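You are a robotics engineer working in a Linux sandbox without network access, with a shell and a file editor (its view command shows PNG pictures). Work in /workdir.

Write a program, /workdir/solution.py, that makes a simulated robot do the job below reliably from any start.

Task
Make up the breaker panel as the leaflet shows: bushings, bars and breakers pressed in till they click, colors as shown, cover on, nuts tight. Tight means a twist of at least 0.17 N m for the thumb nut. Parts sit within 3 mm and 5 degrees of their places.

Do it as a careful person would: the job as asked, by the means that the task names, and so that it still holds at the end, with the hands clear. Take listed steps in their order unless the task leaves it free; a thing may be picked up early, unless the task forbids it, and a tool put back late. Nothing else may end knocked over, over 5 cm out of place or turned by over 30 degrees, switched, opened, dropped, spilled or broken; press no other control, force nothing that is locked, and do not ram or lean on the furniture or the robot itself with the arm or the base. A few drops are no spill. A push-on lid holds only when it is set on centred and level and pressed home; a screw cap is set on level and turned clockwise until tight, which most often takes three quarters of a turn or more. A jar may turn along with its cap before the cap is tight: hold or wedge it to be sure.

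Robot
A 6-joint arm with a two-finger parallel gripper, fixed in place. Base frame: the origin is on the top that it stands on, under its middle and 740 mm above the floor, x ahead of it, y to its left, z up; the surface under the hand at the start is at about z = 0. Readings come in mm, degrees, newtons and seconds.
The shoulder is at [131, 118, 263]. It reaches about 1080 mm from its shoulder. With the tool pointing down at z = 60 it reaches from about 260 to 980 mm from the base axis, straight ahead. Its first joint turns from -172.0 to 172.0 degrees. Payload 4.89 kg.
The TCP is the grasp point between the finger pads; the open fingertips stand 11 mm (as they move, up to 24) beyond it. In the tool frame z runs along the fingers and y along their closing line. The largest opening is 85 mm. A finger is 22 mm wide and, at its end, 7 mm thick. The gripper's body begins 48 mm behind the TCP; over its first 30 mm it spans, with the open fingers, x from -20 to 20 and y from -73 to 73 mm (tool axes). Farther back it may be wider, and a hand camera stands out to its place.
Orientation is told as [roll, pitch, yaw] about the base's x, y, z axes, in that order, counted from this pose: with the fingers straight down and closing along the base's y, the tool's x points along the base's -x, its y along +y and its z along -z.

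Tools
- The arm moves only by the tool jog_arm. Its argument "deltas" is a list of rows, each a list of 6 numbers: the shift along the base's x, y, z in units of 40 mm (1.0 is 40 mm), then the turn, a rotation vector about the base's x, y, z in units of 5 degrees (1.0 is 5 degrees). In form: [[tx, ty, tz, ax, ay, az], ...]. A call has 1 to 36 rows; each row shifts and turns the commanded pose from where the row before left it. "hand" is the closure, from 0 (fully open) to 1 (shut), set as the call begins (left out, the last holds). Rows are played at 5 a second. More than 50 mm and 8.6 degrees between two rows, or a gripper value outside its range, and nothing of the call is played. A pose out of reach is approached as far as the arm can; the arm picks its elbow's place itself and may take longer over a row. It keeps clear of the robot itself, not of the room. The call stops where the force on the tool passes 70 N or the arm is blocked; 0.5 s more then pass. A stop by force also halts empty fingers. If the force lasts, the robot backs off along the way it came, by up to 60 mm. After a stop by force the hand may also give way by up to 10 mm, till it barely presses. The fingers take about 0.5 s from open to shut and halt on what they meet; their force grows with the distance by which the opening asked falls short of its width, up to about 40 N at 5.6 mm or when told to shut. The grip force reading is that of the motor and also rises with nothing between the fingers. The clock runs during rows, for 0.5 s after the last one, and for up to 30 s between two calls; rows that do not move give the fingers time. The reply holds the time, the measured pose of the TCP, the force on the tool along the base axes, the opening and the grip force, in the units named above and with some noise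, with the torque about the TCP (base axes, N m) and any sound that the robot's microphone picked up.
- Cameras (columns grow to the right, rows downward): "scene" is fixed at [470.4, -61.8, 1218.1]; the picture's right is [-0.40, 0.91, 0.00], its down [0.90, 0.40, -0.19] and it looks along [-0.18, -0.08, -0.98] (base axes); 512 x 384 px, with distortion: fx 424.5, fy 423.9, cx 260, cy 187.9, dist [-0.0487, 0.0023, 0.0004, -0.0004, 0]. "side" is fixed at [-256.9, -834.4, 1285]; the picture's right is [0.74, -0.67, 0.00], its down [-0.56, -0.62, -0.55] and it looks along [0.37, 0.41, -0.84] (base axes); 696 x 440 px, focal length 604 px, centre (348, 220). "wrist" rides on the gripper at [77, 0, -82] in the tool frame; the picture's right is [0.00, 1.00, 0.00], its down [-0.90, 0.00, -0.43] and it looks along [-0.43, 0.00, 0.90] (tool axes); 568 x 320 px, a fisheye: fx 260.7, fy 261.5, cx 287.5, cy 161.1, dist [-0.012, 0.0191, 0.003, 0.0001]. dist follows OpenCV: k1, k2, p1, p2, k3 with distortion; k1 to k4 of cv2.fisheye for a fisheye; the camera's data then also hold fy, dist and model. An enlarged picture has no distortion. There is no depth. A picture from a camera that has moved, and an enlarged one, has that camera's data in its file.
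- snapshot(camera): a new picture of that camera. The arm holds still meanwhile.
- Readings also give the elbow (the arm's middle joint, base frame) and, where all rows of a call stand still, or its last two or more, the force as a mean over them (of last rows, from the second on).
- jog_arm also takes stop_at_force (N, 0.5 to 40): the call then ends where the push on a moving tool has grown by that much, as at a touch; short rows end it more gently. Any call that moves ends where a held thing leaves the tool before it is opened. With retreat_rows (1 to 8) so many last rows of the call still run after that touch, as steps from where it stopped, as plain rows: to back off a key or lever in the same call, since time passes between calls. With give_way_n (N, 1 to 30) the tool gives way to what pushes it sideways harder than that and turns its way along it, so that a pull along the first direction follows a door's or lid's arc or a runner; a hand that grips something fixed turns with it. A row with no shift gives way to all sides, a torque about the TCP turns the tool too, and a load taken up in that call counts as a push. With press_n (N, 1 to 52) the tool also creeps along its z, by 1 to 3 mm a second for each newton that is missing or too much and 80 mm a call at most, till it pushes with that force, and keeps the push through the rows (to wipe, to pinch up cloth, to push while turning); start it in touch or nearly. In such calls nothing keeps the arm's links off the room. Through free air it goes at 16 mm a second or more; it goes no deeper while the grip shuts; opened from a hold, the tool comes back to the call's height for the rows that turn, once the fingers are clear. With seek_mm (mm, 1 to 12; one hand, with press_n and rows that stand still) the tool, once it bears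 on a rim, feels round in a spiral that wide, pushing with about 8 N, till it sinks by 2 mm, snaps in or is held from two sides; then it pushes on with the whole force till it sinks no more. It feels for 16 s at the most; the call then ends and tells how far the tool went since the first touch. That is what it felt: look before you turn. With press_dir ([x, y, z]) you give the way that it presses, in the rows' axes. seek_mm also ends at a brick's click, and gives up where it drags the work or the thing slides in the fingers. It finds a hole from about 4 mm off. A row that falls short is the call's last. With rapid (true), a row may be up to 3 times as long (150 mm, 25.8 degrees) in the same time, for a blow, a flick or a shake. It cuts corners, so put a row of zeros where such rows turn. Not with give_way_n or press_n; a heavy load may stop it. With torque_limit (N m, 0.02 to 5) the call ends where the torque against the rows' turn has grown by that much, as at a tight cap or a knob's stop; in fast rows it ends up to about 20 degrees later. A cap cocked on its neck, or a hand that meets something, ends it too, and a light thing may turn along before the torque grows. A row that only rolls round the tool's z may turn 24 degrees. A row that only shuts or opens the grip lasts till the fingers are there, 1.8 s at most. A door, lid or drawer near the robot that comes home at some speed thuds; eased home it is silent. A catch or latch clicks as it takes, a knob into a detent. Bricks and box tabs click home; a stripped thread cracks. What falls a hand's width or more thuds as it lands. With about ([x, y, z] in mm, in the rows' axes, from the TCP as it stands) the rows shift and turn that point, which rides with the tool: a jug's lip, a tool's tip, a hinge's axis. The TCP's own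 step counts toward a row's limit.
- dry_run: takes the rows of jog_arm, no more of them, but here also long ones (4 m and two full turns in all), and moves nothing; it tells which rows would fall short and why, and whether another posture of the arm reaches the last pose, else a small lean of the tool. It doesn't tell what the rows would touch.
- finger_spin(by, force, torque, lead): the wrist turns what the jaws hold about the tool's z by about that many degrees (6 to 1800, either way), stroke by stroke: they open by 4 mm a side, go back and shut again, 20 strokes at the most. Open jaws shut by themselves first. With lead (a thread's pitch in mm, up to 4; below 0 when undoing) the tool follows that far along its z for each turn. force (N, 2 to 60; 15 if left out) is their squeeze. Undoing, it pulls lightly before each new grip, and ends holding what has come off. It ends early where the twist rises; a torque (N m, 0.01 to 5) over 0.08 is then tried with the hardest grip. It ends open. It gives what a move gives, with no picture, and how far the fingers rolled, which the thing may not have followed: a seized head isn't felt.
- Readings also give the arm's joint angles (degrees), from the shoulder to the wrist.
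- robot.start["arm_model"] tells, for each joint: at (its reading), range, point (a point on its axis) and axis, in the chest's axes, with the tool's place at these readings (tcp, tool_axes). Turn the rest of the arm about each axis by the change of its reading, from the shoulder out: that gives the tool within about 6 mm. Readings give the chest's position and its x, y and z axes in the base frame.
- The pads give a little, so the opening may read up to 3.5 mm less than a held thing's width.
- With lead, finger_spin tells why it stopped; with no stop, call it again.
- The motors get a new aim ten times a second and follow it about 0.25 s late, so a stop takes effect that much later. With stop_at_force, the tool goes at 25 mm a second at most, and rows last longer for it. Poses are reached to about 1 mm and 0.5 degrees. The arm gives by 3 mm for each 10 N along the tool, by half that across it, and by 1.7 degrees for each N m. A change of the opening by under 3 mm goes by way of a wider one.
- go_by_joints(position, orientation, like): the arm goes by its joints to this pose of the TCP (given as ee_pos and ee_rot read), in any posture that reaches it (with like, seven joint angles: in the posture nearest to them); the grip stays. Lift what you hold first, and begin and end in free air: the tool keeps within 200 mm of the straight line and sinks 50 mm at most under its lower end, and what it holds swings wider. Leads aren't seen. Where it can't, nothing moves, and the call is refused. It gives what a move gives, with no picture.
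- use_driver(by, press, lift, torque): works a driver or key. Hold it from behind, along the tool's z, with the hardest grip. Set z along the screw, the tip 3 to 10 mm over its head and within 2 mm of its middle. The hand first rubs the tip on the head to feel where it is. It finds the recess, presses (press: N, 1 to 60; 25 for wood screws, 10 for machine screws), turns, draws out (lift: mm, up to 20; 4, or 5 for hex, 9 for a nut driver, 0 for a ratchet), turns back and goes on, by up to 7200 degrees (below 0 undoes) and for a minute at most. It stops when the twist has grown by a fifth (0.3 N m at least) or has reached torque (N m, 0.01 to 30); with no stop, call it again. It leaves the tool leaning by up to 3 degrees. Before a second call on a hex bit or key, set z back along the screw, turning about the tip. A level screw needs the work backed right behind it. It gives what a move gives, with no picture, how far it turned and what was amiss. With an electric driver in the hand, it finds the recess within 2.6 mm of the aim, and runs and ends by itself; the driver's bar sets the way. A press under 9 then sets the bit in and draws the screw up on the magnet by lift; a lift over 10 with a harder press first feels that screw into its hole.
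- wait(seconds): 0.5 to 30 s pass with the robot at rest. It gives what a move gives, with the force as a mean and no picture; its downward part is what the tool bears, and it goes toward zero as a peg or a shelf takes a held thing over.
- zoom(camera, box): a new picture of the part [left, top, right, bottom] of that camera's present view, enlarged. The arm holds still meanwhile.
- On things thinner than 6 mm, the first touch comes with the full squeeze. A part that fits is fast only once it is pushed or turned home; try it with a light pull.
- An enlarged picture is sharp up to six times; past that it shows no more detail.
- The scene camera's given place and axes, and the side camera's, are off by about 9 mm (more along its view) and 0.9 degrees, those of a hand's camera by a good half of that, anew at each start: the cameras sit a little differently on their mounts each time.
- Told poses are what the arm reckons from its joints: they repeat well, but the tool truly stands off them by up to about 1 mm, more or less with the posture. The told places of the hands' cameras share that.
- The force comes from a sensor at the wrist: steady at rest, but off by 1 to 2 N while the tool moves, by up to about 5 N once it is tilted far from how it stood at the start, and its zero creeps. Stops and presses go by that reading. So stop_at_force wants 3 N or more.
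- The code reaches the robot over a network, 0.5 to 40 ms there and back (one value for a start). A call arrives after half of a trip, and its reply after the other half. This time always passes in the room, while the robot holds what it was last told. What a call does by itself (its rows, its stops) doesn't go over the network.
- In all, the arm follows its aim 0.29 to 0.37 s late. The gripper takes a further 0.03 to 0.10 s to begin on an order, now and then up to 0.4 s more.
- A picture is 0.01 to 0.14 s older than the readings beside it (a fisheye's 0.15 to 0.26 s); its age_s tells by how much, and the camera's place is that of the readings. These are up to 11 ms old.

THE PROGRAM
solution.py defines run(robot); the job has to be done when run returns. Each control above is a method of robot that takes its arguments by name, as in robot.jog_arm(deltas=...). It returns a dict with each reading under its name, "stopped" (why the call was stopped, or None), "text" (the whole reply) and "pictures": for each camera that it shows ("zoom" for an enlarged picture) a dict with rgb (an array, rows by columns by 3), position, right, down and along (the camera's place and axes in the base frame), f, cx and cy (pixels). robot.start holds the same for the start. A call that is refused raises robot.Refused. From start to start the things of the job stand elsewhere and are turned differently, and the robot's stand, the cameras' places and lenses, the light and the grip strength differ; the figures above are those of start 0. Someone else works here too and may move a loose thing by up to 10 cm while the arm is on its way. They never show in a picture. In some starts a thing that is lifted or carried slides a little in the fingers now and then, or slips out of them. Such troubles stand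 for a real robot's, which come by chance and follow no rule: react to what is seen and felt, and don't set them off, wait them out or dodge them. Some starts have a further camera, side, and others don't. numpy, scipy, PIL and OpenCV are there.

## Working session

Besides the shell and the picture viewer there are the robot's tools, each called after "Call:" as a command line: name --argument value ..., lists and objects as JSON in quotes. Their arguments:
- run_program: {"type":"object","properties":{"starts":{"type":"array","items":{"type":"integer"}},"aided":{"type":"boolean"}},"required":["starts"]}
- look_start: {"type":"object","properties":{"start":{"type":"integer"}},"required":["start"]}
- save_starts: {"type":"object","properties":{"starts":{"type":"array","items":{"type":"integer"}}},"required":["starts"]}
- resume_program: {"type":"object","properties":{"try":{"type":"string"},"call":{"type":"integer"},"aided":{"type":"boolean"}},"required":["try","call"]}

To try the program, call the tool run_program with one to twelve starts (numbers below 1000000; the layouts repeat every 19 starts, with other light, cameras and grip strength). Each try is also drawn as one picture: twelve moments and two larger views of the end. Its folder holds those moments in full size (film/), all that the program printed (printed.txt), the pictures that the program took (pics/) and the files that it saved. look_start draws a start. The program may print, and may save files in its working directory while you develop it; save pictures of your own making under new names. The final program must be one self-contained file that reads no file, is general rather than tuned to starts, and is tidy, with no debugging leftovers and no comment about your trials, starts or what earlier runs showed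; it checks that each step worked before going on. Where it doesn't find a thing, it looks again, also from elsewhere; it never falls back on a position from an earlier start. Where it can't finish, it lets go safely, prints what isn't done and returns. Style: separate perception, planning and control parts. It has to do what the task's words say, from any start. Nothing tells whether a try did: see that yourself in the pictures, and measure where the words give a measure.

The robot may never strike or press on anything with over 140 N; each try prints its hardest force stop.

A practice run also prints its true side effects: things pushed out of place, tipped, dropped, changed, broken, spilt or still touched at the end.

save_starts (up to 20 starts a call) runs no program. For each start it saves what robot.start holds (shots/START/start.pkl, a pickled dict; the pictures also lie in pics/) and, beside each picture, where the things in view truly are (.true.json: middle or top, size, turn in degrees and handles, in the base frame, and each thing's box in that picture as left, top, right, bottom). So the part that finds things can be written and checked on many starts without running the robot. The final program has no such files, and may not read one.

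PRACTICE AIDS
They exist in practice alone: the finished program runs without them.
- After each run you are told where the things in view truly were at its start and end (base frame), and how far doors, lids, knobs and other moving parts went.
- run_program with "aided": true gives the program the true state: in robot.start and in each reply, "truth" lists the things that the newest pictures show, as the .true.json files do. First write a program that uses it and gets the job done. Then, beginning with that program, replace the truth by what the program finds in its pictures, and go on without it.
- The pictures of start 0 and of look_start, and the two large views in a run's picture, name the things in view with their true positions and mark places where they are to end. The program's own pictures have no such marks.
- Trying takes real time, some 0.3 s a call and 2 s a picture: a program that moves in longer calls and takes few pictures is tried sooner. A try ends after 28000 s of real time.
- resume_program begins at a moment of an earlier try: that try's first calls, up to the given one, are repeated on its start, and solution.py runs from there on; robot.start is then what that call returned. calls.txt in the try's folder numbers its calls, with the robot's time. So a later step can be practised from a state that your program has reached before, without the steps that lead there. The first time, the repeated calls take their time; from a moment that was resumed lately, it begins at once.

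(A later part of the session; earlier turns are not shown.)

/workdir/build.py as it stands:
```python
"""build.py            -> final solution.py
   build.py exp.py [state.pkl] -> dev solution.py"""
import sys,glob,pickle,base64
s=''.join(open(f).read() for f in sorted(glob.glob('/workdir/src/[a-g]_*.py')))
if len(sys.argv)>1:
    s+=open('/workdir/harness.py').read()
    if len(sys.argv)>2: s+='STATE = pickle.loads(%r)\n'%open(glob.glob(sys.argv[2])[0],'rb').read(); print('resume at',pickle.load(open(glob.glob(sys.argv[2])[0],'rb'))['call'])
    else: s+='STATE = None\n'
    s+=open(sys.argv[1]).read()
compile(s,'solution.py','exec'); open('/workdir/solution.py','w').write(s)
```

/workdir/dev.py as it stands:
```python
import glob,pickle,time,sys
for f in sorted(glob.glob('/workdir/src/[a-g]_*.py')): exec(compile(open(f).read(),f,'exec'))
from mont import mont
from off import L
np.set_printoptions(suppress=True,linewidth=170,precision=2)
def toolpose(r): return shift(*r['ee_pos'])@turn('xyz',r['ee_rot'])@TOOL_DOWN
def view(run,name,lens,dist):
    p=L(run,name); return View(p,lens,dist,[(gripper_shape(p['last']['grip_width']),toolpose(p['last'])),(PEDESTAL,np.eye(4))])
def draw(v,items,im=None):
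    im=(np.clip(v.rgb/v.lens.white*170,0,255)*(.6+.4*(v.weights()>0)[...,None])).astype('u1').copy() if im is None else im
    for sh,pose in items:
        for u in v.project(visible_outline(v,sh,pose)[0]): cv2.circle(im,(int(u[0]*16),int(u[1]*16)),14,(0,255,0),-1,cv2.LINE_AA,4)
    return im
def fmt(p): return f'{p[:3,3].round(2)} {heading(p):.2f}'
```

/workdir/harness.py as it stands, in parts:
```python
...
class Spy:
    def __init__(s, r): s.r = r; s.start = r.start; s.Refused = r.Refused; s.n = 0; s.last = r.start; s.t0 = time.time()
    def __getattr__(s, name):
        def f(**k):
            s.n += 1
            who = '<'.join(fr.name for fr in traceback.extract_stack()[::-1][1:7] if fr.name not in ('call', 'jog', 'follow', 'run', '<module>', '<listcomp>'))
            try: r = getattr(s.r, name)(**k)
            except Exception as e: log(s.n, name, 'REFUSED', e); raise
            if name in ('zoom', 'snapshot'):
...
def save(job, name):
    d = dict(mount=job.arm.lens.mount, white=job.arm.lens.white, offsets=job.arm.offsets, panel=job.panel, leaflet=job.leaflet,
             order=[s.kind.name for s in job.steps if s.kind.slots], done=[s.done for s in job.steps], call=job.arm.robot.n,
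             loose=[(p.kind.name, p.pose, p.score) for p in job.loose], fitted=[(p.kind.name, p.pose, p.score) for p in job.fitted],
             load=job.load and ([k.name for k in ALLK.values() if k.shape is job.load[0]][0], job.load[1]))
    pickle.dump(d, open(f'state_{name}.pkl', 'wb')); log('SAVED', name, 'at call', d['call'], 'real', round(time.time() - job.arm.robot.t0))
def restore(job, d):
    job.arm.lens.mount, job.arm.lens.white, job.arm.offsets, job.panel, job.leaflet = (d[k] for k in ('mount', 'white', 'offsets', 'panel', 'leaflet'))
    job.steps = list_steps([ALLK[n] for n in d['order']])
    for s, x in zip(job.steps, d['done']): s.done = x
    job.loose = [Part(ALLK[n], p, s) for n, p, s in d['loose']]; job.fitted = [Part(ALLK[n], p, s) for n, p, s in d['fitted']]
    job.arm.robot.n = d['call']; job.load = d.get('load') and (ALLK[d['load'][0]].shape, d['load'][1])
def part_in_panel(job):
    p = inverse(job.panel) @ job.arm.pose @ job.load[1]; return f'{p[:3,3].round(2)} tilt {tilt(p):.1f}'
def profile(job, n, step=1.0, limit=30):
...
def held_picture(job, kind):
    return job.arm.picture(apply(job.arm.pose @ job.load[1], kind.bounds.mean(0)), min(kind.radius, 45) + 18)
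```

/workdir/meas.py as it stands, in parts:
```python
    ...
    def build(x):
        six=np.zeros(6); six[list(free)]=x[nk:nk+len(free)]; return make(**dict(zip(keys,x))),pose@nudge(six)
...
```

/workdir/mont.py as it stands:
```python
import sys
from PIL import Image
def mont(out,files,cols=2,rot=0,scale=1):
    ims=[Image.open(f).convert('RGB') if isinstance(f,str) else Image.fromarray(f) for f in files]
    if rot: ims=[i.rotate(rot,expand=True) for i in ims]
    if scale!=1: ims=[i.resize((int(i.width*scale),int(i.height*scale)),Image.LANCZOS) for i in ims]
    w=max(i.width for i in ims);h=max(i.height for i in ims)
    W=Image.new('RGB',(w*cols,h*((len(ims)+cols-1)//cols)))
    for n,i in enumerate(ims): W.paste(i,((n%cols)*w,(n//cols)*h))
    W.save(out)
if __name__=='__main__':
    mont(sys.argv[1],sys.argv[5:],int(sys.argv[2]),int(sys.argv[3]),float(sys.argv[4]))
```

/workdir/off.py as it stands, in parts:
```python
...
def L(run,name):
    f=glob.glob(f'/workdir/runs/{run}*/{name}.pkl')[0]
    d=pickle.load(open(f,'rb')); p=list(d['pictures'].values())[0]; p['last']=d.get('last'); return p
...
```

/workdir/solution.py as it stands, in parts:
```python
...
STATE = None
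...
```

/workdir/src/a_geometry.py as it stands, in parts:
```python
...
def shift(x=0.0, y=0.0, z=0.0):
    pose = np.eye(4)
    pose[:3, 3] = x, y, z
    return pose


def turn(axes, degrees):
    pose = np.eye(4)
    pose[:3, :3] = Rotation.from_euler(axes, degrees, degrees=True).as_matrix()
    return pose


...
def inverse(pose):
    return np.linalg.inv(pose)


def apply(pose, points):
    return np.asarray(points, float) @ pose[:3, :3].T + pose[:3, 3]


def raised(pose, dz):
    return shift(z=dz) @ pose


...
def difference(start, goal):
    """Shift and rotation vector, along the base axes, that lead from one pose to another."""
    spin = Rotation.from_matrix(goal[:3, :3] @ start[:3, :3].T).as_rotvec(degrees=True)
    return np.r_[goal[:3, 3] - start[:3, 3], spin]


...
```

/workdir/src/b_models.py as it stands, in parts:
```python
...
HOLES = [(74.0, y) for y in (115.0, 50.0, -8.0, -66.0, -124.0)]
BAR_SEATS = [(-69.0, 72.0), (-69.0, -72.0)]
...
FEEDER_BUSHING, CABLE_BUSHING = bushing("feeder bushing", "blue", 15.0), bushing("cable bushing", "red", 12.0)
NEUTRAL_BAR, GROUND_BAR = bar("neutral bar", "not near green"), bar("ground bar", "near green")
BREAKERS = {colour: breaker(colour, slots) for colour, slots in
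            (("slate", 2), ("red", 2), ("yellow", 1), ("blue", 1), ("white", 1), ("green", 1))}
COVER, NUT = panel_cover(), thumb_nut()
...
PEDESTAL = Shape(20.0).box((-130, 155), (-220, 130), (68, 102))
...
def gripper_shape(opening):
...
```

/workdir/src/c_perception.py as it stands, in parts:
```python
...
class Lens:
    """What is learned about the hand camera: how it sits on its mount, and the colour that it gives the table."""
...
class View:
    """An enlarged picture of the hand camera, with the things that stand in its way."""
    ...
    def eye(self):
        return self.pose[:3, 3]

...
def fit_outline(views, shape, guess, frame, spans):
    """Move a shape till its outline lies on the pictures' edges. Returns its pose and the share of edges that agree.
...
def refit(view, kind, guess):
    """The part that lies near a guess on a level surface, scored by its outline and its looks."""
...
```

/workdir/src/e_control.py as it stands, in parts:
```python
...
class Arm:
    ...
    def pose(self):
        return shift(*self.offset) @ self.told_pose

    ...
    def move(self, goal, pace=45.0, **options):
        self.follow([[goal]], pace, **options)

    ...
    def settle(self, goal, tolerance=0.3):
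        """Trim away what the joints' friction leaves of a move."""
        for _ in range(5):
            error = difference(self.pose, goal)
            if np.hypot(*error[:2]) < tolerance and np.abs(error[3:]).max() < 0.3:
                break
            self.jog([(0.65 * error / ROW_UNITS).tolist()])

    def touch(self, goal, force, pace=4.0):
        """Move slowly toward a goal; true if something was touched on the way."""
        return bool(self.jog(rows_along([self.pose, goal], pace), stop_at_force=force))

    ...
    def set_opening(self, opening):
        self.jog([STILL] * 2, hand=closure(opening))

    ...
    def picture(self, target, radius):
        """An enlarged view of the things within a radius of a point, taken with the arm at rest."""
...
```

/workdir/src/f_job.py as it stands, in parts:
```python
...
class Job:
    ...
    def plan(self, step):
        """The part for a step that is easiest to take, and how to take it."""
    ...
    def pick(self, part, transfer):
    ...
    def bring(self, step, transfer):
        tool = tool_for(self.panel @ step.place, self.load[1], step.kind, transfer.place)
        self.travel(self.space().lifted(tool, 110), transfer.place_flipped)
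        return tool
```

```bash
cd /workdir && sed -n '47,200p' runs/013_start7/log.txt | grep -v "profile" | cut -c1-190
```

```text
SAVED ready at call 46 real 103
47 jog travel<pick {deltas: 11, hand: 0.51} t82 [440.7, 71.6, 127.8] [-0.1, -0.1, 45.1] F [-0.6, 0.1, -0.1] M [-0.02, -0.11, 0.01] w 41.6 
48 wai picture<inspect<pick {seconds: 0.5} t83 [440.7, 71.5, 127.8] [-0.1, -0.1, 45.0] F [-0.78, 0.41, 0.03] M [-0.08, -0.11, -0.01] w 41.6 
49 zoom picture<inspect<pick<_run_code [234, 90, 341, 196]
50 jog move<pick {deltas: 2} t84 [440.7, 71.5, 127.8] [-0.1, -0.1, 45.0] F [-0.6, 0.6, 0.0] M [-0.1, -0.13, 0.0] w 41.6 
51 jog touch<pick {deltas: 24, stop_at_force: 7} t90 [441.2, 71.7, 38.6] [0.3, 0.3, 45.0] F [0.5, 0.4, 0.0] M [-0.07, 0.05, 0.01] w 41.6 
52 jog settle<pick {deltas: 1} t90 [441.2, 71.6, 38.7] [0.3, 0.2, 45.0] F [-0.4, 0.6, -0.2] M [-0.11, -0.08, 0.01] w 41.6 
53 jog settle<pick {deltas: 1} t91 [440.4, 71.5, 38.0] [-0.1, -0.1, 45.0] F [-0.1, 0.4, 0.3] M [-0.07, -0.02, 0.0] w 41.6 
54 jog set_opening<pick {deltas: 2, hand: 1.0} t93 [440.5, 71.6, 38.2] [-0.1, -0.1, 45.0] F [0.1, 0.08, 0.37] M [-0.02, 0.02, 0.0] w 23.6 
55 wai picture<held_picture<_run_code {seconds: 0.5} t94 [440.5, 71.6, 38.2] [-0.1, -0.1, 45.0] F [0.31, 0.08, 0.36] M [0.0, 0.01, -0.01] w 23.6 
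56 zoom picture<held_picture<_run_code<_run_module_as_main [225, 145, 349, 269]
57 jog travel<bring {deltas: 15} t98 [368.1, -140.1, 146.6] [-0.1, -0.4, 0.2] F [-0.2, 0.1, -0.4] M [-0.04, -0.03, 0.0] w 23.6 
58 wai picture<held_picture<_run_code {seconds: 0.5} t98 [368.1, -140.0, 146.6] [0.0, -0.4, 0.2] F [-0.13, 0.01, -0.43] M [-0.03, -0.07, 0.0] w 23.6 
59 zoom picture<held_picture<_run_code<_run_module_as_main [225, 145, 349, 269]
SAVED over2 at call 59 real 141
60 jog touch<_run_code {deltas: 23, stop_at_force: 7} t104 [368.0, -140.6, 62.8] [0.0, 0.1, 0.2] F [-0.3, -0.1, -0.7] M [0.0, -0.07, 0.01] w 23.6 
61 jog settle<_run_code {deltas: 1} t105 [368.1, -140.6, 62.9] [0.0, 0.1, 0.2] F [-0.3, 0.3, -0.7] M [-0.06, -0.06, -0.01] w 23.6 
62 jog settle<_run_code {deltas: 1} t106 [368.0, -139.4, 61.7] [0.0, -0.4, -0.3] F [-0.3, 0.9, -0.6] M [-0.14, -0.07, 0.01] w 23.6 
63 jog settle<_run_code {deltas: 1} t107 [368.0, -139.4, 61.8] [0.0, -0.4, -0.3] F [-0.3, 0.8, -0.6] M [-0.14, -0.06, 0.01] w 23.6 
64 jog settle<_run_code {deltas: 1} t108 [368.3, -140.3, 62.9] [0.0, 0.1, 0.2] F [-1.0, 0.6, -0.5] M [-0.09, -0.14, 0.01] w 23.6 
65 jog settle<_run_code {deltas: 1} t108 [368.3, -140.2, 62.8] [0.0, 0.1, 0.2] F [-1.0, 0.8, -0.3] M [-0.15, -0.16, 0.02] w 23.6 
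66 wai picture<held_picture<_run_code {seconds: 0.5} t109 [368.3, -140.2, 62.8] [0.0, 0.1, 0.2] F [-0.83, 0.62, -0.53] M [-0.12, -0.12, 0.01] w 23.6 
67 zoom picture<held_picture<_run_code<_run_module_as_main [225, 145, 349, 269]
89 jog move<rise {deltas: 2} t138 [367.9, -140.0, 51.0] [0.0, 0.3, 0.3] F [-6.4, 3.4, 23.8] M [0.02, 0.11, 0.05] w 23.6 
90 jog set_opening<_run_code {deltas: 2, hand: 0.63} t140 [367.8, -140.0, 51.0] [0.0, 0.1, 0.3] F [-0.13, 0.07, 0.53] M [-0.03, -0.01, 0.02] w 32.0 
91 jog touch<_run_code {deltas: 26, stop_at_force: 10} t145 [368.7, -139.7, 143.9] [-0.4, 0.1, 0.0] F [0.4, 0.2, -0.3] M [-0.04, 0.01, -0.02] w 32.0 
92 wai picture<_run_code<_run_module_as_main {seconds: 0.5} t146 [368.8, -139.7, 143.9] [-0.4, 0.1, 0.0] F [0.49, 0.02, -0.61] M [-0.02, 0.03, -0.03] w 32.0 
93 zoom picture<_run_code<_run_module_as_main [239, 93, 336, 191]
94 jog travel<travel<pick {deltas: 11} t150 [338.7, -190.7, 252.3] [0.3, -0.6, -59.4] F [0.0, 0.3, -0.7] M [-0.08, -0.03, 0.0] w 32.0 
95 go_ flip<travel<pick {} t154 [339.4, -189.6, 251.3] [-0.1, 0.0, 120.8] F [0.1, 0.3, -0.9] M [-0.05, -0.01, -0.02] w 32.0 
96 jog travel<pick {deltas: 20, hand: 0.44} t159 [495.6, 246.9, 129.4] [0.5, 21.9, -119.8] F [0.0, 0.3, -0.7] M [-0.07, -0.08, -0.05] w 48.0 
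97 wai picture<inspect<pick {seconds: 0.5} t160 [495.6, 246.7, 129.5] [0.4, 21.9, -119.9] F [-0.27, -0.2, -0.58] M [0.03, -0.12, -0.04] w 48.0 
98 zoom picture<inspect<pick<_run_code [232, 128, 340, 236]
99 jog move<pick {deltas: 2} t161 [495.7, 246.6, 129.4] [-0.3, 22.1, -120.1] F [0.1, -0.4, -0.7] M [0.02, -0.07, -0.02] w 48.0 
100 jog touch<pick {deltas: 24, stop_at_force: 7} t167 [495.3, 246.7, 40.3] [-0.3, 22.1, -120.1] F [-0.1, -0.4, 0.0] M [0.01, -0.06, -0.02] w 48.0 
101 jog settle<pick {deltas: 1} t168 [495.1, 247.0, 39.2] [0.5, 21.9, -119.8] F [-0.7, -0.1, -0.7] M [-0.01, -0.17, -0.06] w 48.0 
102 jog settle<pick {deltas: 1} t168 [495.2, 247.4, 40.2] [-0.3, 22.1, -120.1] F [-0.6, -0.2, -0.6] M [0.0, -0.17, -0.07] w 48.0 
103 jog set_opening<pick {deltas: 2, hand: 1.0} t170 [495.3, 247.2, 40.3] [-0.3, 22.1, -120.1] F [-0.85, 0.23, -0.26] M [-0.12, -0.19, -0.1] w 29.2 
104 wai picture<held_picture<_run_code {seconds: 0.5} t172 [495.3, 247.2, 40.3] [-0.3, 22.1, -120.1] F [-0.86, 0.24, -0.29] M [-0.08, -0.2, -0.08] w 29.2 
105 zoom picture<held_picture<_run_code<_run_module_as_main [222, 142, 353, 273]
106 jog travel<bring {deltas: 19} t176 [361.5, -80.0, 148.7] [-0.4, 21.8, -143.1] F [0.1, 0.4, -0.2] M [-0.07, -0.07, -0.05] w 29.2 
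107 wai picture<held_picture<_run_code {seconds: 0.5} t177 [361.6, -80.0, 148.7] [-0.4, 21.9, -143.1] F [0.03, 0.39, -0.33] M [-0.09, -0.12, -0.06] w 29.2 
108 zoom picture<held_picture<_run_code<_run_module_as_main [222, 142, 353, 273]
SAVED over1 at call 108 real 229
109 jog touch<_run_code {deltas: 23, stop_at_force: 7} t182 [361.3, -80.0, 64.6] [0.0, 22.3, -142.9] F [-0.5, 0.6, -0.4] M [-0.11, -0.15, -0.06] w 29.2 
110 jog settle<_run_code {deltas: 1} t183 [361.3, -80.0, 64.7] [0.0, 22.3, -142.9] F [-0.7, 0.7, -0.3] M [-0.14, -0.18, -0.06] w 29.2 
111 jog settle<_run_code {deltas: 1} t184 [361.3, -80.1, 64.6] [-0.3, 21.9, -143.0] F [-1.3, 0.7, -0.3] M [-0.13, -0.27, -0.08] w 29.2 
112 wai picture<held_picture<_run_code {seconds: 0.5} t185 [361.4, -80.0, 64.6] [-0.3, 21.9, -143.0] F [-0.54, 0.75, -0.56] M [-0.11, -0.21, -0.05] w 29.2 
113 zoom picture<held_picture<_run_code<_run_module_as_main [222, 142, 353, 273]
135 jog move<rise {deltas: 2} t214 [360.9, -80.7, 52.8] [-0.1, 22.5, -142.9] F [0.8, 0.2, 21.9] M [-0.1, -0.3, -0.01] w 29.2 
136 jog set_opening<_run_code {deltas: 2, hand: 0.56} t215 [360.9, -80.6, 52.7] [-0.1, 22.5, -142.9] F [-0.27, 0.01, 0.21] M [-0.06, -0.11, -0.04] w 38.0 
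137 jog touch<_run_code {deltas: 26, stop_at_force: 10} t221 [361.2, -80.7, 146.2] [-0.7, 21.6, -143.1] F [-0.3, 0.6, -1.6] M [-0.08, -0.16, -0.08] w 38.0 
138 wai picture<_run_code<_run_module_as_main {seconds: 0.5} t222 [361.2, -80.8, 146.2] [-0.7, 21.6, -143.1] F [-0.33, 0.88, -1.26] M [-0.15, -0.15, -0.11] w 38.0 
139 zoom picture<_run_code<_run_module_as_main [242, 135, 334, 227]
```

```bash
cd /workdir && cat >> dev.py <<'E'
ALLK = {k.name: k for k in [COVER, NUT, FEEDER_BUSHING, CABLE_BUSHING, NEUTRAL_BAR, GROUND_BAR, *BREAKERS.values()]}
def state(run,name):
    d=pickle.load(open(glob.glob(f'/workdir/runs/{run}*/state_{name}.pkl')[0],'rb')); d['lens']=Lens(d['mount'],d['white']); d['off']=np.median(d['offsets'],0); return d
def zview(run,n,d,point=None,dist=None):
    p=L(run,f'z{n:04d}'); T=shift(*d['off'])@toolpose(p['last'])
    v=View(p,d['lens'],dist or np.linalg.norm(np.array(p['position'])-(apply(T,point) if point is not None else 0)),[(gripper_shape(p['last']['grip_width']),T),(PEDESTAL,np.eye(4))]); return v,T
E
cat > t2.py <<'E'
from dev import *
run='013_start7'; ims=[]
for st,ns in (('over2',(56,59,67)),('over1',(105,108,113))):
    d=state(run,st); k=ALLK[d['load'][0]]; H=d['load'][1]
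    for n in ns:
        v,T=zview(run,n,d,apply(H,[0,0,11])); t=time.time(); F=T@shift(z=20)
        q,ag=fit_outline([v],k.shape,T@H,F,(5,.5,6,1,10,0)); print(n,f'{ag:.2f} {time.time()-t:.1f}s',difference(H,inverse(T)@q),end=' ')
        q2,ag=fit_outline([v],k.shape,T@H,F,(3,.9,0,0,0,0)); print(f'{ag:.2f}',difference(H,inverse(T)@q2)[:3])
        ims.append(draw(v,[(k.shape,q)]))
for n,h,k in ((93,1,CABLE_BUSHING),(139,0,FEEDER_BUSHING)):
    g=d['panel']@shift(*HOLES[h],13); v,T=zview(run,n,d,[0,0,120]); p=refit(v,k,g); print(p.score,difference(g,p.pose)); ims.append(draw(v,[(k.shape,p.pose)]))
mont('v/a.png',ims,4,0,0.65)
E
python t2.py
```

```text
56 0.90 0.1s [-0.91  0.13  1.4   0.07 -0.38  0.  ] 0.87 [0.08 0.1  0.  ]
59 0.95 0.1s [-0.53  0.07  1.13  0.08 -0.29  0.  ] 0.91 [ 0.26  0.09 -0.  ]
67 0.91 0.1s [-0.45  0.14  1.05 -0.13 -0.34 -0.  ] 0.89 [0.31 0.09 0.  ]
105 0.94 0.1s [-0.98 -0.14  1.1  -0.04 -0.58 -0.  ] 0.93 [-0.13 -0.16 -0.  ]
108 0.94 0.1s [-0.93 -0.39  0.85 -0.03 -0.75 -0.  ] 0.95 [-0.18 -0.39 -0.  ]
113 0.89 0.1s [-1.05 -0.31  0.98  0.16 -0.13 -0.  ] 0.89 [-0.4  -0.26 -0.  ]
0.9240673442027802 [-0.38  0.41  0.    0.    0.    0.  ]
0.9358469843864441 [-0.56  0.29  0.    0.    0.    0.  ]
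```

View /workdir/v/a.png

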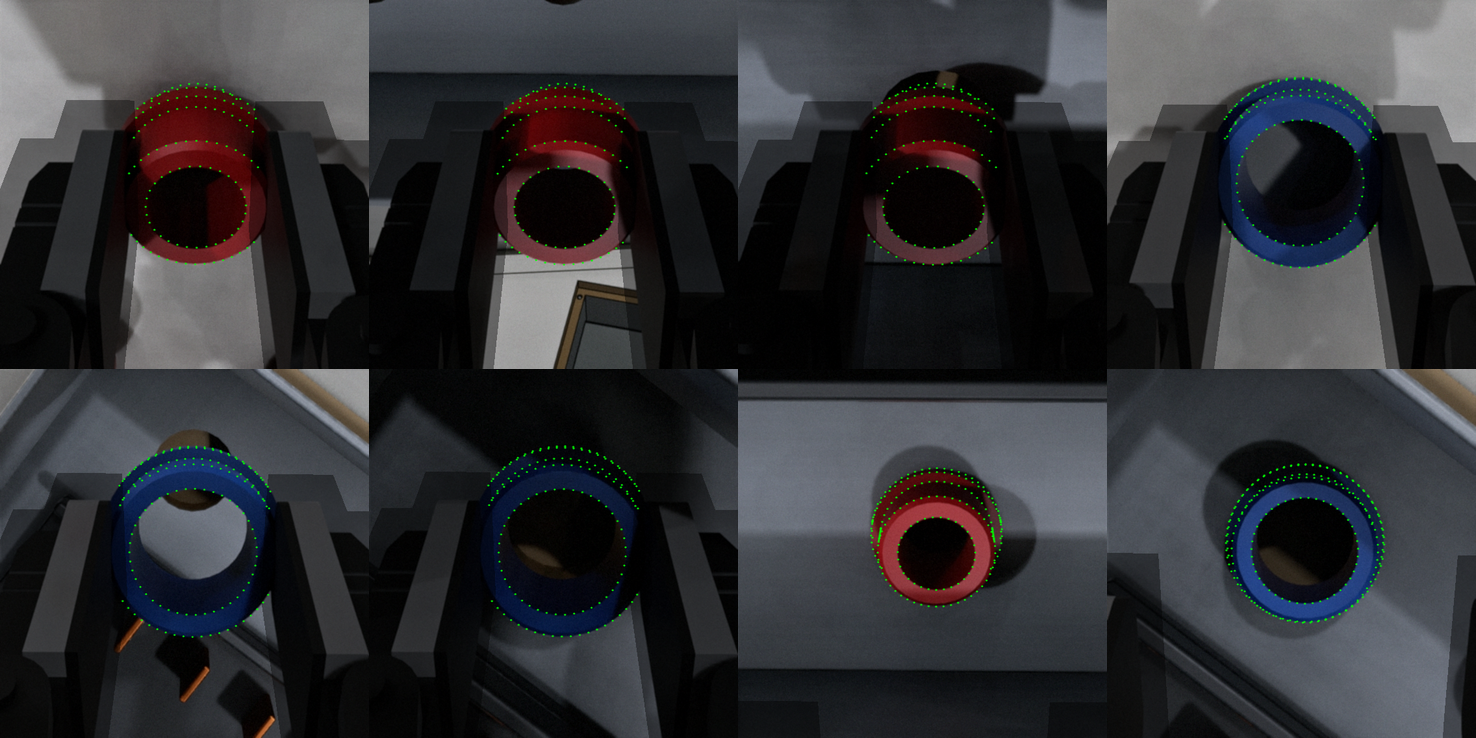

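```bash
cd /workdir && sed -i 's/shift(\*HOLES\[\(.\)\], FLOOR_Z - 8)/shift(*HOLES[\1], FLOOR_Z - 7)/' src/d_planning.py && cat > e3.py <<'E'
def run(robot):
    job = Job(Spy(robot)); restore(job, STATE); arm = job.arm
    arm.fisheye = dict(pickle.loads(FISH), rgb=np.zeros((320, 568, 3)))
    for step in job.steps[6], job.steps[5]:
        part, T = job.plan(step); job.pick(part, T); held_picture(job, step.kind)
        tool = job.bring(step, T); held_picture(job, step.kind); save(job, 'over' + step.kind.name[0])
        goal = job.panel @ step.place; held = job.load[1]
        tool = goal @ turn('y', 5) @ inverse(goal) @ tool
        arm.move(shift(z=arm.pose[2, 3] - tool[2, 3]) @ tool)
        print('touch', arm.touch(raised(tool, 11), 7)); arm.settle(raised(tool, 11), 0.5); print(part_in_panel(job))
        profile(job, 7, limit=6); print(part_in_panel(job), arm.opening)
        arm.set_opening(14); print(arm.reading['force'], arm.opening, arm.sounds); arm.touch(raised(arm.pose, 25), 10)
        arm.set_opening(0)
        v = arm.picture(apply(goal, [0, 0, 15]), 65)
        top = goal @ shift(z=22) @ turn('z', 180 * (tool[0, 0] > 0) if 0 else 0)
        press = tool.copy(); press[:3, 3] = apply(goal, [0, 0, 22]) - 24.2 * tool[:3, 2]
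        arm.move(raised(press, 8), 10); job.load = (step.kind.shape, inverse(press) @ goal)
        profile(job, 14, limit=20); job.load = None
        arm.touch(raised(arm.pose, 100), 30)
        arm.picture(apply(goal, [0, 0, 15]), 70)
E
python - <<'E'
s=open('/workdir/build.py').read()
s=s.replace("    s+=open(sys.argv[1]).read()","    s+='FISH = %r\\n'%open('/workdir/runs/013_start7/fish.pkl','rb').read()\n    s+=open(sys.argv[1]).read()")
open('/workdir/build.py','w').write(s)
E
sed -i '/arm.fisheye = dict/d' e3.py
python build.py e3.py 'runs/013_start7/state_ready.pkl'; grep -n "fisheye" src/e_control.py | head -3
```

```text
resume at 46
37:        self.fisheye = robot.start["pictures"]["wrist"]
125:            distance, size = np.linalg.norm(local), np.array(self.fisheye["rgb"].shape[1::-1])
126:            half = min(np.arctan(radius / distance) * self.fisheye["f"], size[1] / 2)
```

Call:
resume_program --try "013_start7" --call 45

```text
start 7: the program crashed; ended at 65 s after 0 calls; force stops 0; side effects: none; picture: runs/014_start7/film.png
truly, at the start (base frame, mm): panel cover middle [289.0, 208.0, 12.0], turned -93.0 degrees; feeder bushing middle [499.0, 255.0, 11.0], turned -101.0 degrees; cable bushing middle [439.0, 225.0, 11.0], turned -116.0 degrees; cable bushing middle [497.0, 86.0, 11.0], turned -74.0 degrees; cable bushing middle [468.0, 137.0, 11.0], turned -79.0 degrees; cable bushing middle [441.0, 71.0, 11.0], turned -113.0 degrees; neutral bar middle [117.0, -351.0, 11.0], turned -58.0 degrees; ground bar middle [106.0, -592.0, 11.0], turned -78.0 degrees; main breaker middle [412.0, -433.0, 37.0], turned -70.0 degrees; red breaker middle [387.0, -660.0, 37.0], turned -95.0 degrees; yellow breaker middle [269.0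, -412.0, 37.0], turned -104.0 degrees; blue breaker middle [262.0, -664.0, 37.0], turned -91.0 degrees; white breaker middle [269.0, -536.0, 37.0], turned -90.0 degrees; yellow breaker middle [294.0, -595.0, 37.0], turned -99.0 degrees; green breaker middle [303.0, -475.0, 37.0], turned -75.0 degrees; blue breaker middle [411.0, -508.0, 37.0], turned -89.0 degrees
truly, at the end (base frame, mm): panel cover middle [289.0, 208.0, 12.0], turned -93.0 degrees; feeder bushing middle [499.0, 255.0, 11.0], turned -101.0 degrees; cable bushing middle [439.0, 225.0, 11.0], turned -116.0 degrees; cable bushing middle [497.0, 86.0, 11.0], turned -74.0 degrees; cable bushing middle [468.0, 137.0, 11.0], turned -79.0 degrees; cable bushing middle [441.0, 71.0, 11.0], turned -113.0 degrees; neutral bar middle [117.0, -351.0, 11.0], turned -58.0 degrees; ground bar middle [106.0, -592.0, 11.0], turned -78.0 degrees; main breaker middle [412.0, -433.0, 37.0], turned -70.0 degrees; red breaker middle [387.0, -660.0, 37.0], turned -95.0 degrees; yellow breaker middle [269.0, -412.0, 37.0], turned -104.0 degrees; blue breaker middle [262.0, -664.0, 37.0], turned -91.0 degrees; white breaker middle [269.0, -536.0, 37.0], turned -90.0 degrees; yellow breaker middle [294.0, -595.0, 37.0], turned -99.0 degrees; green breaker middle [303.0, -475.0, 37.0], turned -75.0 degrees; blue breaker middle [411.0, -508.0, 37.0], turned -89.0 degrees
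Traceback (most recent call last):
  File "solution.py", line 1280, in run
    job = Job(Spy(robot)); restore(job, STATE); arm = job.arm
  File "solution.py", line 1086, in __init__
    self.arm = Arm(robot)
               ~~~^^^^^^^
  File "solution.py", line 971, in __init__
    self.fisheye = robot.start["pictures"]["wrist"]
                   ~~~~~~~~~~~~~~~~~~~~~~~^^^^^^^^^
KeyError: 'wrist'
```

```bash
cd /workdir && python - <<'E'
s=open('harness.py').read()
s=s.replace("""    def __init__(s, r): s.r = r; s.start = r.start; s.Refused = r.Refused; s.n = 0; s.last = r.start; s.t0 = time.time()
""","""    def __init__(s, r):
        s.r = r; s.start = r.start; s.Refused = r.Refused; s.n = STATE['call'] if STATE else 0; s.t0 = time.time()
        if STATE:
            s.start = dict(r.wait(seconds=0.5)); s.n += 1
            s.start['pictures'] = {'wrist': dict(pickle.loads(FISH), rgb=np.zeros((320, 568, 3)))}
        s.last = s.start
""")
s=s.replace("    job.arm.robot.n = d['call']; job.load","    job.load")
open('harness.py','w').write(s)
E
python build.py e3.py 'runs/013_start7/state_ready.pkl'
```

```text
resume at 46
```

Call:
resume_program --try "013_start7" --call 46

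```text
start 7: the program ran to its end; ended at 220 s after 100 calls; force stops 0; side effects: none; picture: runs/015_start7/film.png
truly, at the start (base frame, mm): panel cover middle [289.0, 208.0, 12.0], turned -93.0 degrees; feeder bushing middle [499.0, 255.0, 11.0], turned -101.0 degrees; cable bushing middle [439.0, 225.0, 11.0], turned -116.0 degrees; cable bushing middle [497.0, 86.0, 11.0], turned -74.0 degrees; cable bushing middle [468.0, 137.0, 11.0], turned -79.0 degrees; cable bushing middle [441.0, 71.0, 11.0], turned -113.0 degrees; neutral bar middle [117.0, -351.0, 11.0], turned -58.0 degrees; ground bar middle [106.0, -592.0, 11.0], turned -78.0 degrees; main breaker middle [412.0, -433.0, 37.0], turned -70.0 degrees; red breaker middle [387.0, -660.0, 37.0], turned -95.0 degrees; yellow breaker middle [269.0, -412.0, 37.0], turned -104.0 degrees; blue breaker middle [262.0, -664.0, 37.0], turned -91.0 degrees; white breaker middle [269.0, -536.0, 37.0], turned -90.0 degrees; yellow breaker middle [294.0, -595.0, 37.0], turned -99.0 degrees; green breaker middle [303.0, -475.0, 37.0], turned -75.0 degrees; blue breaker middle [411.0, -508.0, 37.0], turned -89.0 degrees
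truly, at the end (base frame, mm): panel cover middle [289.0, 208.0, 12.0], turned -93.0 degrees; feeder bushing middle [499.0, 255.0, 11.0], turned -101.0 degrees; cable bushing middle [439.0, 225.0, 11.0], turned -116.0 degrees; cable bushing middle [497.0, 86.0, 11.0], turned -74.0 degrees; cable bushing middle [468.0, 137.0, 11.0], turned -79.0 degrees; cable bushing middle [441.0, 71.0, 11.0], turned -113.0 degrees; neutral bar middle [225.0, -118.0, 32.0], turned -90.0 degrees; ground bar middle [225.0, -262.0, 32.0], turned -90.0 degrees; main breaker middle [412.0, -433.0, 37.0], turned -70.0 degrees; red breaker middle [387.0, -660.0, 37.0], turned -95.0 degrees; yellow breaker middle [269.0, -412.0, 37.0], turned -104.0 degrees; blue breaker middle [262.0, -664.0, 37.0], turned -91.0 degrees; white breaker middle [269.0, -536.0, 37.0], turned -90.0 degrees; yellow breaker middle [294.0, -595.0, 37.0], turned -99.0 degrees; green breaker middle [303.0, -475.0, 37.0], turned -75.0 degrees; blue breaker middle [411.0, -508.0, 37.0], turned -89.0 degrees
touch False
[-69.02 -71.74  31.54] tilt 4.9
30.3:[0,0,-1] 29.1:[0,1,0] 28.0:[0,1,0] 28.0:[0,1,0] 26.9:[0,0,0] 25.7:[0,0,1] 24.7:[-1,0,2]
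[-69.12 -72.11  24.74] tilt 4.9 8.8
[-0.6, 0.5, -0.3] 14.0 []
27.1:[-1,0,0] 26.2:[-1,0,0] 25.3:[0,0,0] 24.1:[0,0,0] 23.1:[0,0,0] 22.2:[0,0,1] 21.1:[0,0,1] 20.7:[0,0,3] 20.6:[0,0,4] 19.6:[0,1,5]heard: snap 19.6:[0,1,8] 19.5:[-1,2,11] 19.5:[-1,3,14] 19.5:[-1,4,17]
touch False
[-68.88  72.42  30.64] tilt 4.9
29.3:[0,0,0] 28.7:[-1,0,0] 28.3:[-1,-1,2] 27.2:[-1,-1,2] 26.1:[-1,0,0] 25.4:[-1,0,1] 26.1:[1,-1,5]heard: snap
[-68.78  71.36  26.14] tilt 4.9 0.0
[-0.3, -0.2, -0.3] 14.0 ['heard: snap']
27.2:[1,0,-1] 26.2:[0,0,0] 25.0:[1,0,0] 24.0:[1,1,0] 23.1:[0,0,-1] 21.9:[0,0,-1] 21.0:[0,0,-1] 20.1:[0,0,-1] 19.6:[0,0,1] 19.6:[0,0,2] 19.6:[0,0,5] 19.5:[0,0,9] 19.5:[0,0,12] 19.5:[0,-1,15]
```

```bash
cd /workdir && awk '$1>=102 && $1<=130' runs/015_start7/log.txt | cut -c1-200; grep -n zoom runs/015_start7/log.txt | cut -c1-60 | tr '\n' ' '
```

```text
102 jog move<pick {deltas: 1} t153 [116.6, -351.0, 130.4] [-0.1, -0.1, 121.6] F [0.02, 0.37, 0.23] M [-0.1, -0.03, -0.02] w 26.8 
103 jog touch<pick {deltas: 24, stop_at_force: 7} t158 [116.5, -351.0, 40.9] [0.1, 0.3, 122.1] F [0.6, 0.7, -0.3] M [-0.11, 0.04, 0.01] w 26.8 
104 jog settle<pick {deltas: 1} t159 [116.5, -351.0, 40.9] [-0.1, -0.2, 121.6] F [0.6, 0.6, -0.3] M [-0.11, 0.06, 0.0] w 26.8 
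105 jog set_opening<pick {deltas: 2, hand: 1.0} t161 [116.5, -351.0, 41.0] [-0.1, -0.2, 121.6] F [0.37, -0.13, 0.18] M [0.04, 0.05, 0.01] w 9.2 
106 wai picture<held_picture<_run_code {seconds: 0.5} t162 [116.5, -351.0, 41.0] [-0.1, -0.2, 121.6] F [0.44, -0.22, 0.2] M [0.0, 0.03, 0.02] w 9.2 
107 zoom picture<held_picture<_run_code<_run_module_as_main [173, 89, 401, 317]
108 jog travel<bring {deltas: 19} t166 [225.3, -118.3, 149.6] [0.2, -0.4, 90.1] F [-0.5, 0.5, -0.3] M [-0.1, -0.11, 0.01] w 8.8 
109 wai picture<held_picture<_run_code {seconds: 0.5} t167 [225.3, -118.3, 149.7] [0.2, -0.4, 90.1] F [-0.33, 0.27, -0.27] M [-0.05, -0.05, 0.01] w 8.8 
110 zoom picture<held_picture<_run_code<_run_module_as_main [173, 89, 401, 317]
111 jog move {deltas: 2} t168 [229.2, -118.0, 149.3] [4.8, 0.1, 90.1] F [-0.8, 0.1, -1.1] M [-0.04, -0.12, 0.01] w 8.8 
112 jog touch<_run_code {deltas: 21, stop_at_force: 7} t173 [228.8, -117.7, 71.8] [4.8, 0.1, 89.5] F [-0.2, 0.3, -0.5] M [-0.06, -0.06, 0.01] w 8.8 
113 jog settle<_run_code {deltas: 1} t174 [228.7, -117.8, 71.7] [4.8, -0.4, 89.5] F [0.3, 0.4, -0.3] M [-0.06, 0.02, 0.02] w 8.8 
114 jog settle<_run_code {deltas: 1} t175 [228.7, -117.7, 71.5] [4.8, -0.4, 90.1] F [0.2, 0.7, -0.4] M [-0.13, -0.01, 0.03] w 8.8 
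115 wai profile<_run_code<_run_module_as_main {seconds: 0.5} t176 [228.7, -117.8, 71.5] [4.8, -0.4, 90.0] F [0.15, 0.64, -0.15] M [-0.11, -0.03, 0.02] w 8.8 
116 jog profile<_run_code {deltas: 3} t178 [228.7, -117.6, 70.2] [4.8, -0.4, 90.0] F [-0.07, 0.58, -0.63] M [-0.13, -0.08, 0.01] w 8.8 
117 jog profile<_run_code {deltas: 3} t179 [228.6, -117.7, 69.6] [4.8, -0.4, 90.0] F [-0.39, 0.19, 0.02] M [-0.06, -0.09, 0.01] w 8.8 
118 jog profile<_run_code {deltas: 3} t180 [228.6, -117.9, 69.2] [4.8, -0.5, 90.0] F [-0.65, -0.37, 1.97] M [-0.06, -0.08, 0.0] w 8.8 
119 jog profile<_run_code {deltas: 3} t181 [228.6, -118.1, 68.1] [4.8, -0.4, 90.0] F [-0.91, -0.36, 2.06] M [-0.16, -0.07, -0.01] w 8.8 
120 jog profile<_run_code {deltas: 3} t183 [228.8, -118.1, 67.0] [4.8, -0.4, 90.0] F [-1.01, 0.55, 0.15] M [-0.19, -0.1, 0.02] w 8.8 
121 jog profile<_run_code {deltas: 3} t184 [228.5, -118.1, 66.3] [4.8, -0.4, 90.0] F [-0.79, 0.38, 0.61] M [-0.12, -0.06, 0.01] w 8.8 
122 jog profile<_run_code {deltas: 3} t186 [228.8, -118.7, 67.0] [4.8, -0.3, 90.0] F [0.72, -0.29, 4.98] M [-0.12, -0.03, 0.02] w 0.0 heard: snap | stopped in row 3: the held thing left the tool; the 
123 jog set_opening<_run_code {deltas: 2, hand: 0.84} t187 [228.8, -118.7, 67.0] [4.8, -0.3, 90.0] F [-0.12, 0.05, 0.1] M [0.03, -0.07, 0.02] w 14.0 
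124 jog touch<_run_code {deltas: 8, stop_at_force: 10} t190 [228.7, -118.8, 91.9] [4.8, -0.3, 90.0] F [-0.2, -0.2, -1.1] M [0.0, -0.05, -0.01] w 14.0 
125 jog set_opening<_run_code {deltas: 2, hand: 1.0} t191 [228.7, -118.8, 91.9] [4.8, -0.3, 90.0] F [0.18, 0.31, -1.39] M [-0.07, 0.02, 0.0] w 0.0 
126 wai picture<_run_code<_run_module_as_main {seconds: 0.5} t192 [228.7, -118.9, 91.9] [4.8, -0.3, 90.0] F [0.13, 0.37, -1.39] M [-0.06, 0.02, 0.01] w 0.0 
127 zoom picture<_run_code<_run_module_as_main [183, 77, 387, 281]
128 jog move {deltas: 4} t193 [227.0, -117.8, 75.8] [4.8, -0.3, 90.0] F [-0.1, 0.2, 0.6] M [-0.07, -0.05, 0.03] w 0.0 
129 wai profile<_run_code<_run_module_as_main {seconds: 0.5} t194 [227.0, -117.8, 75.8] [4.8, -0.3, 90.0] F [-0.34, 0.14, 0.49] M [-0.03, -0.06, 0.02] w 0.0 
130 jog profile<_run_code {deltas: 3} t196 [227.0, -117.9, 74.8] [4.8, -0.3, 90.0] F [0.35, 0.34, -0.29] M [-0.03, 0.03, 0.02] w 0.0 
3:50 zoom picture<inspect<pick<_run_code [188, 41, 387, 239] 8:55 zoom picture<held_picture<_run_code<_run_module_as_main 11:58 zoom picture<held_picture<_run_code<_run_module_as_mai 31:77 zoom picture<_run_code<_run_module_as_main [186, 77, 3 50:96 zoom picture<_run_code<_run_module_as_main [218, 58, 3 55:101 zoom picture<inspect<pick<_run_code [188, 41, 386, 24 61:107 zoom picture<held_picture<_run_code<_run_module_as_ma 64:110 zoom picture<held_picture<_run_code<_run_module_as_ma 82:127 zoom picture<_run_code<_run_module_as_main [183, 77,  101:146 zoom picture<_run_code<_run_module_as_main [197, 57, 
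```

```bash
cd /workdir && cat > t2.py <<'E'
from dev import *
run='015_start7'; ims=[]
for st,ns,m in (('overg',(55,58),96),('overn',(107,110),146)):
    d=state(run,st); k=ALLK[d['load'][0]]; H=d['load'][1]; print(fmt(H))
    for n in ns:
        v,T=zview(run,n,d,apply(H,[0,0,11])); t=time.time(); F=T@shift(z=20)
        q,ag=fit_outline([v],k.shape,T@H,F,(5,.5,6,1,6,0.9)); print(n,f'{ag:.2f} {time.time()-t:.1f}s',difference(H,inverse(T)@q),end=' ')
        q2,ag=fit_outline([v],k.shape,T@H,F,(3,.9,0,0,0,0.9)); print(f'{ag:.2f}',difference(H,inverse(T)@q2))
        ims.append(draw(v,[(k.shape,q)]))
    g=d['panel']@shift(*BAR_SEATS[st=='overg'],20); v,T=zview(run,m,d,[0,0,120]); p=refit(v,k,g); print(p.score,difference(g,p.pose)); ims.append(draw(v,[(k.shape,p.pose)]))
mont('v/a.png',ims,3,0,0.9)
E
python t2.py
```

```text
[ 0.32 -0.   39.43] 90.34
55 0.93 0.1s [-0.98 -0.77  0.9   0.91 -0.13  0.14] 0.90 [-1.03 -0.52  0.   -0.   -0.    0.2 ]
58 0.83 0.1s [-1.48 -0.49  0.71  0.92 -0.16 -0.08] 0.83 [-1.1  -0.24  0.    0.   -0.   -0.03]
0.8344017417093625 [ 0.02  0.01  0.    0.    0.   -0.03]
[ 0.16  0.07 39.53] -90.12
107 0.76 0.1s [-3.68 -0.54  2.85  0.76 -1.14  0.36] 0.61 [-1.03 -0.4   0.   -0.   -0.    0.3 ]
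110 0.91 0.1s [-2.76 -0.31  4.28  0.38 -1.    0.14] 0.69 [ 0.16 -0.1   0.   -0.   -0.    0.42]
0.8645061964734342 [-0.14  0.87  0.    0.    0.   -0.06]
```

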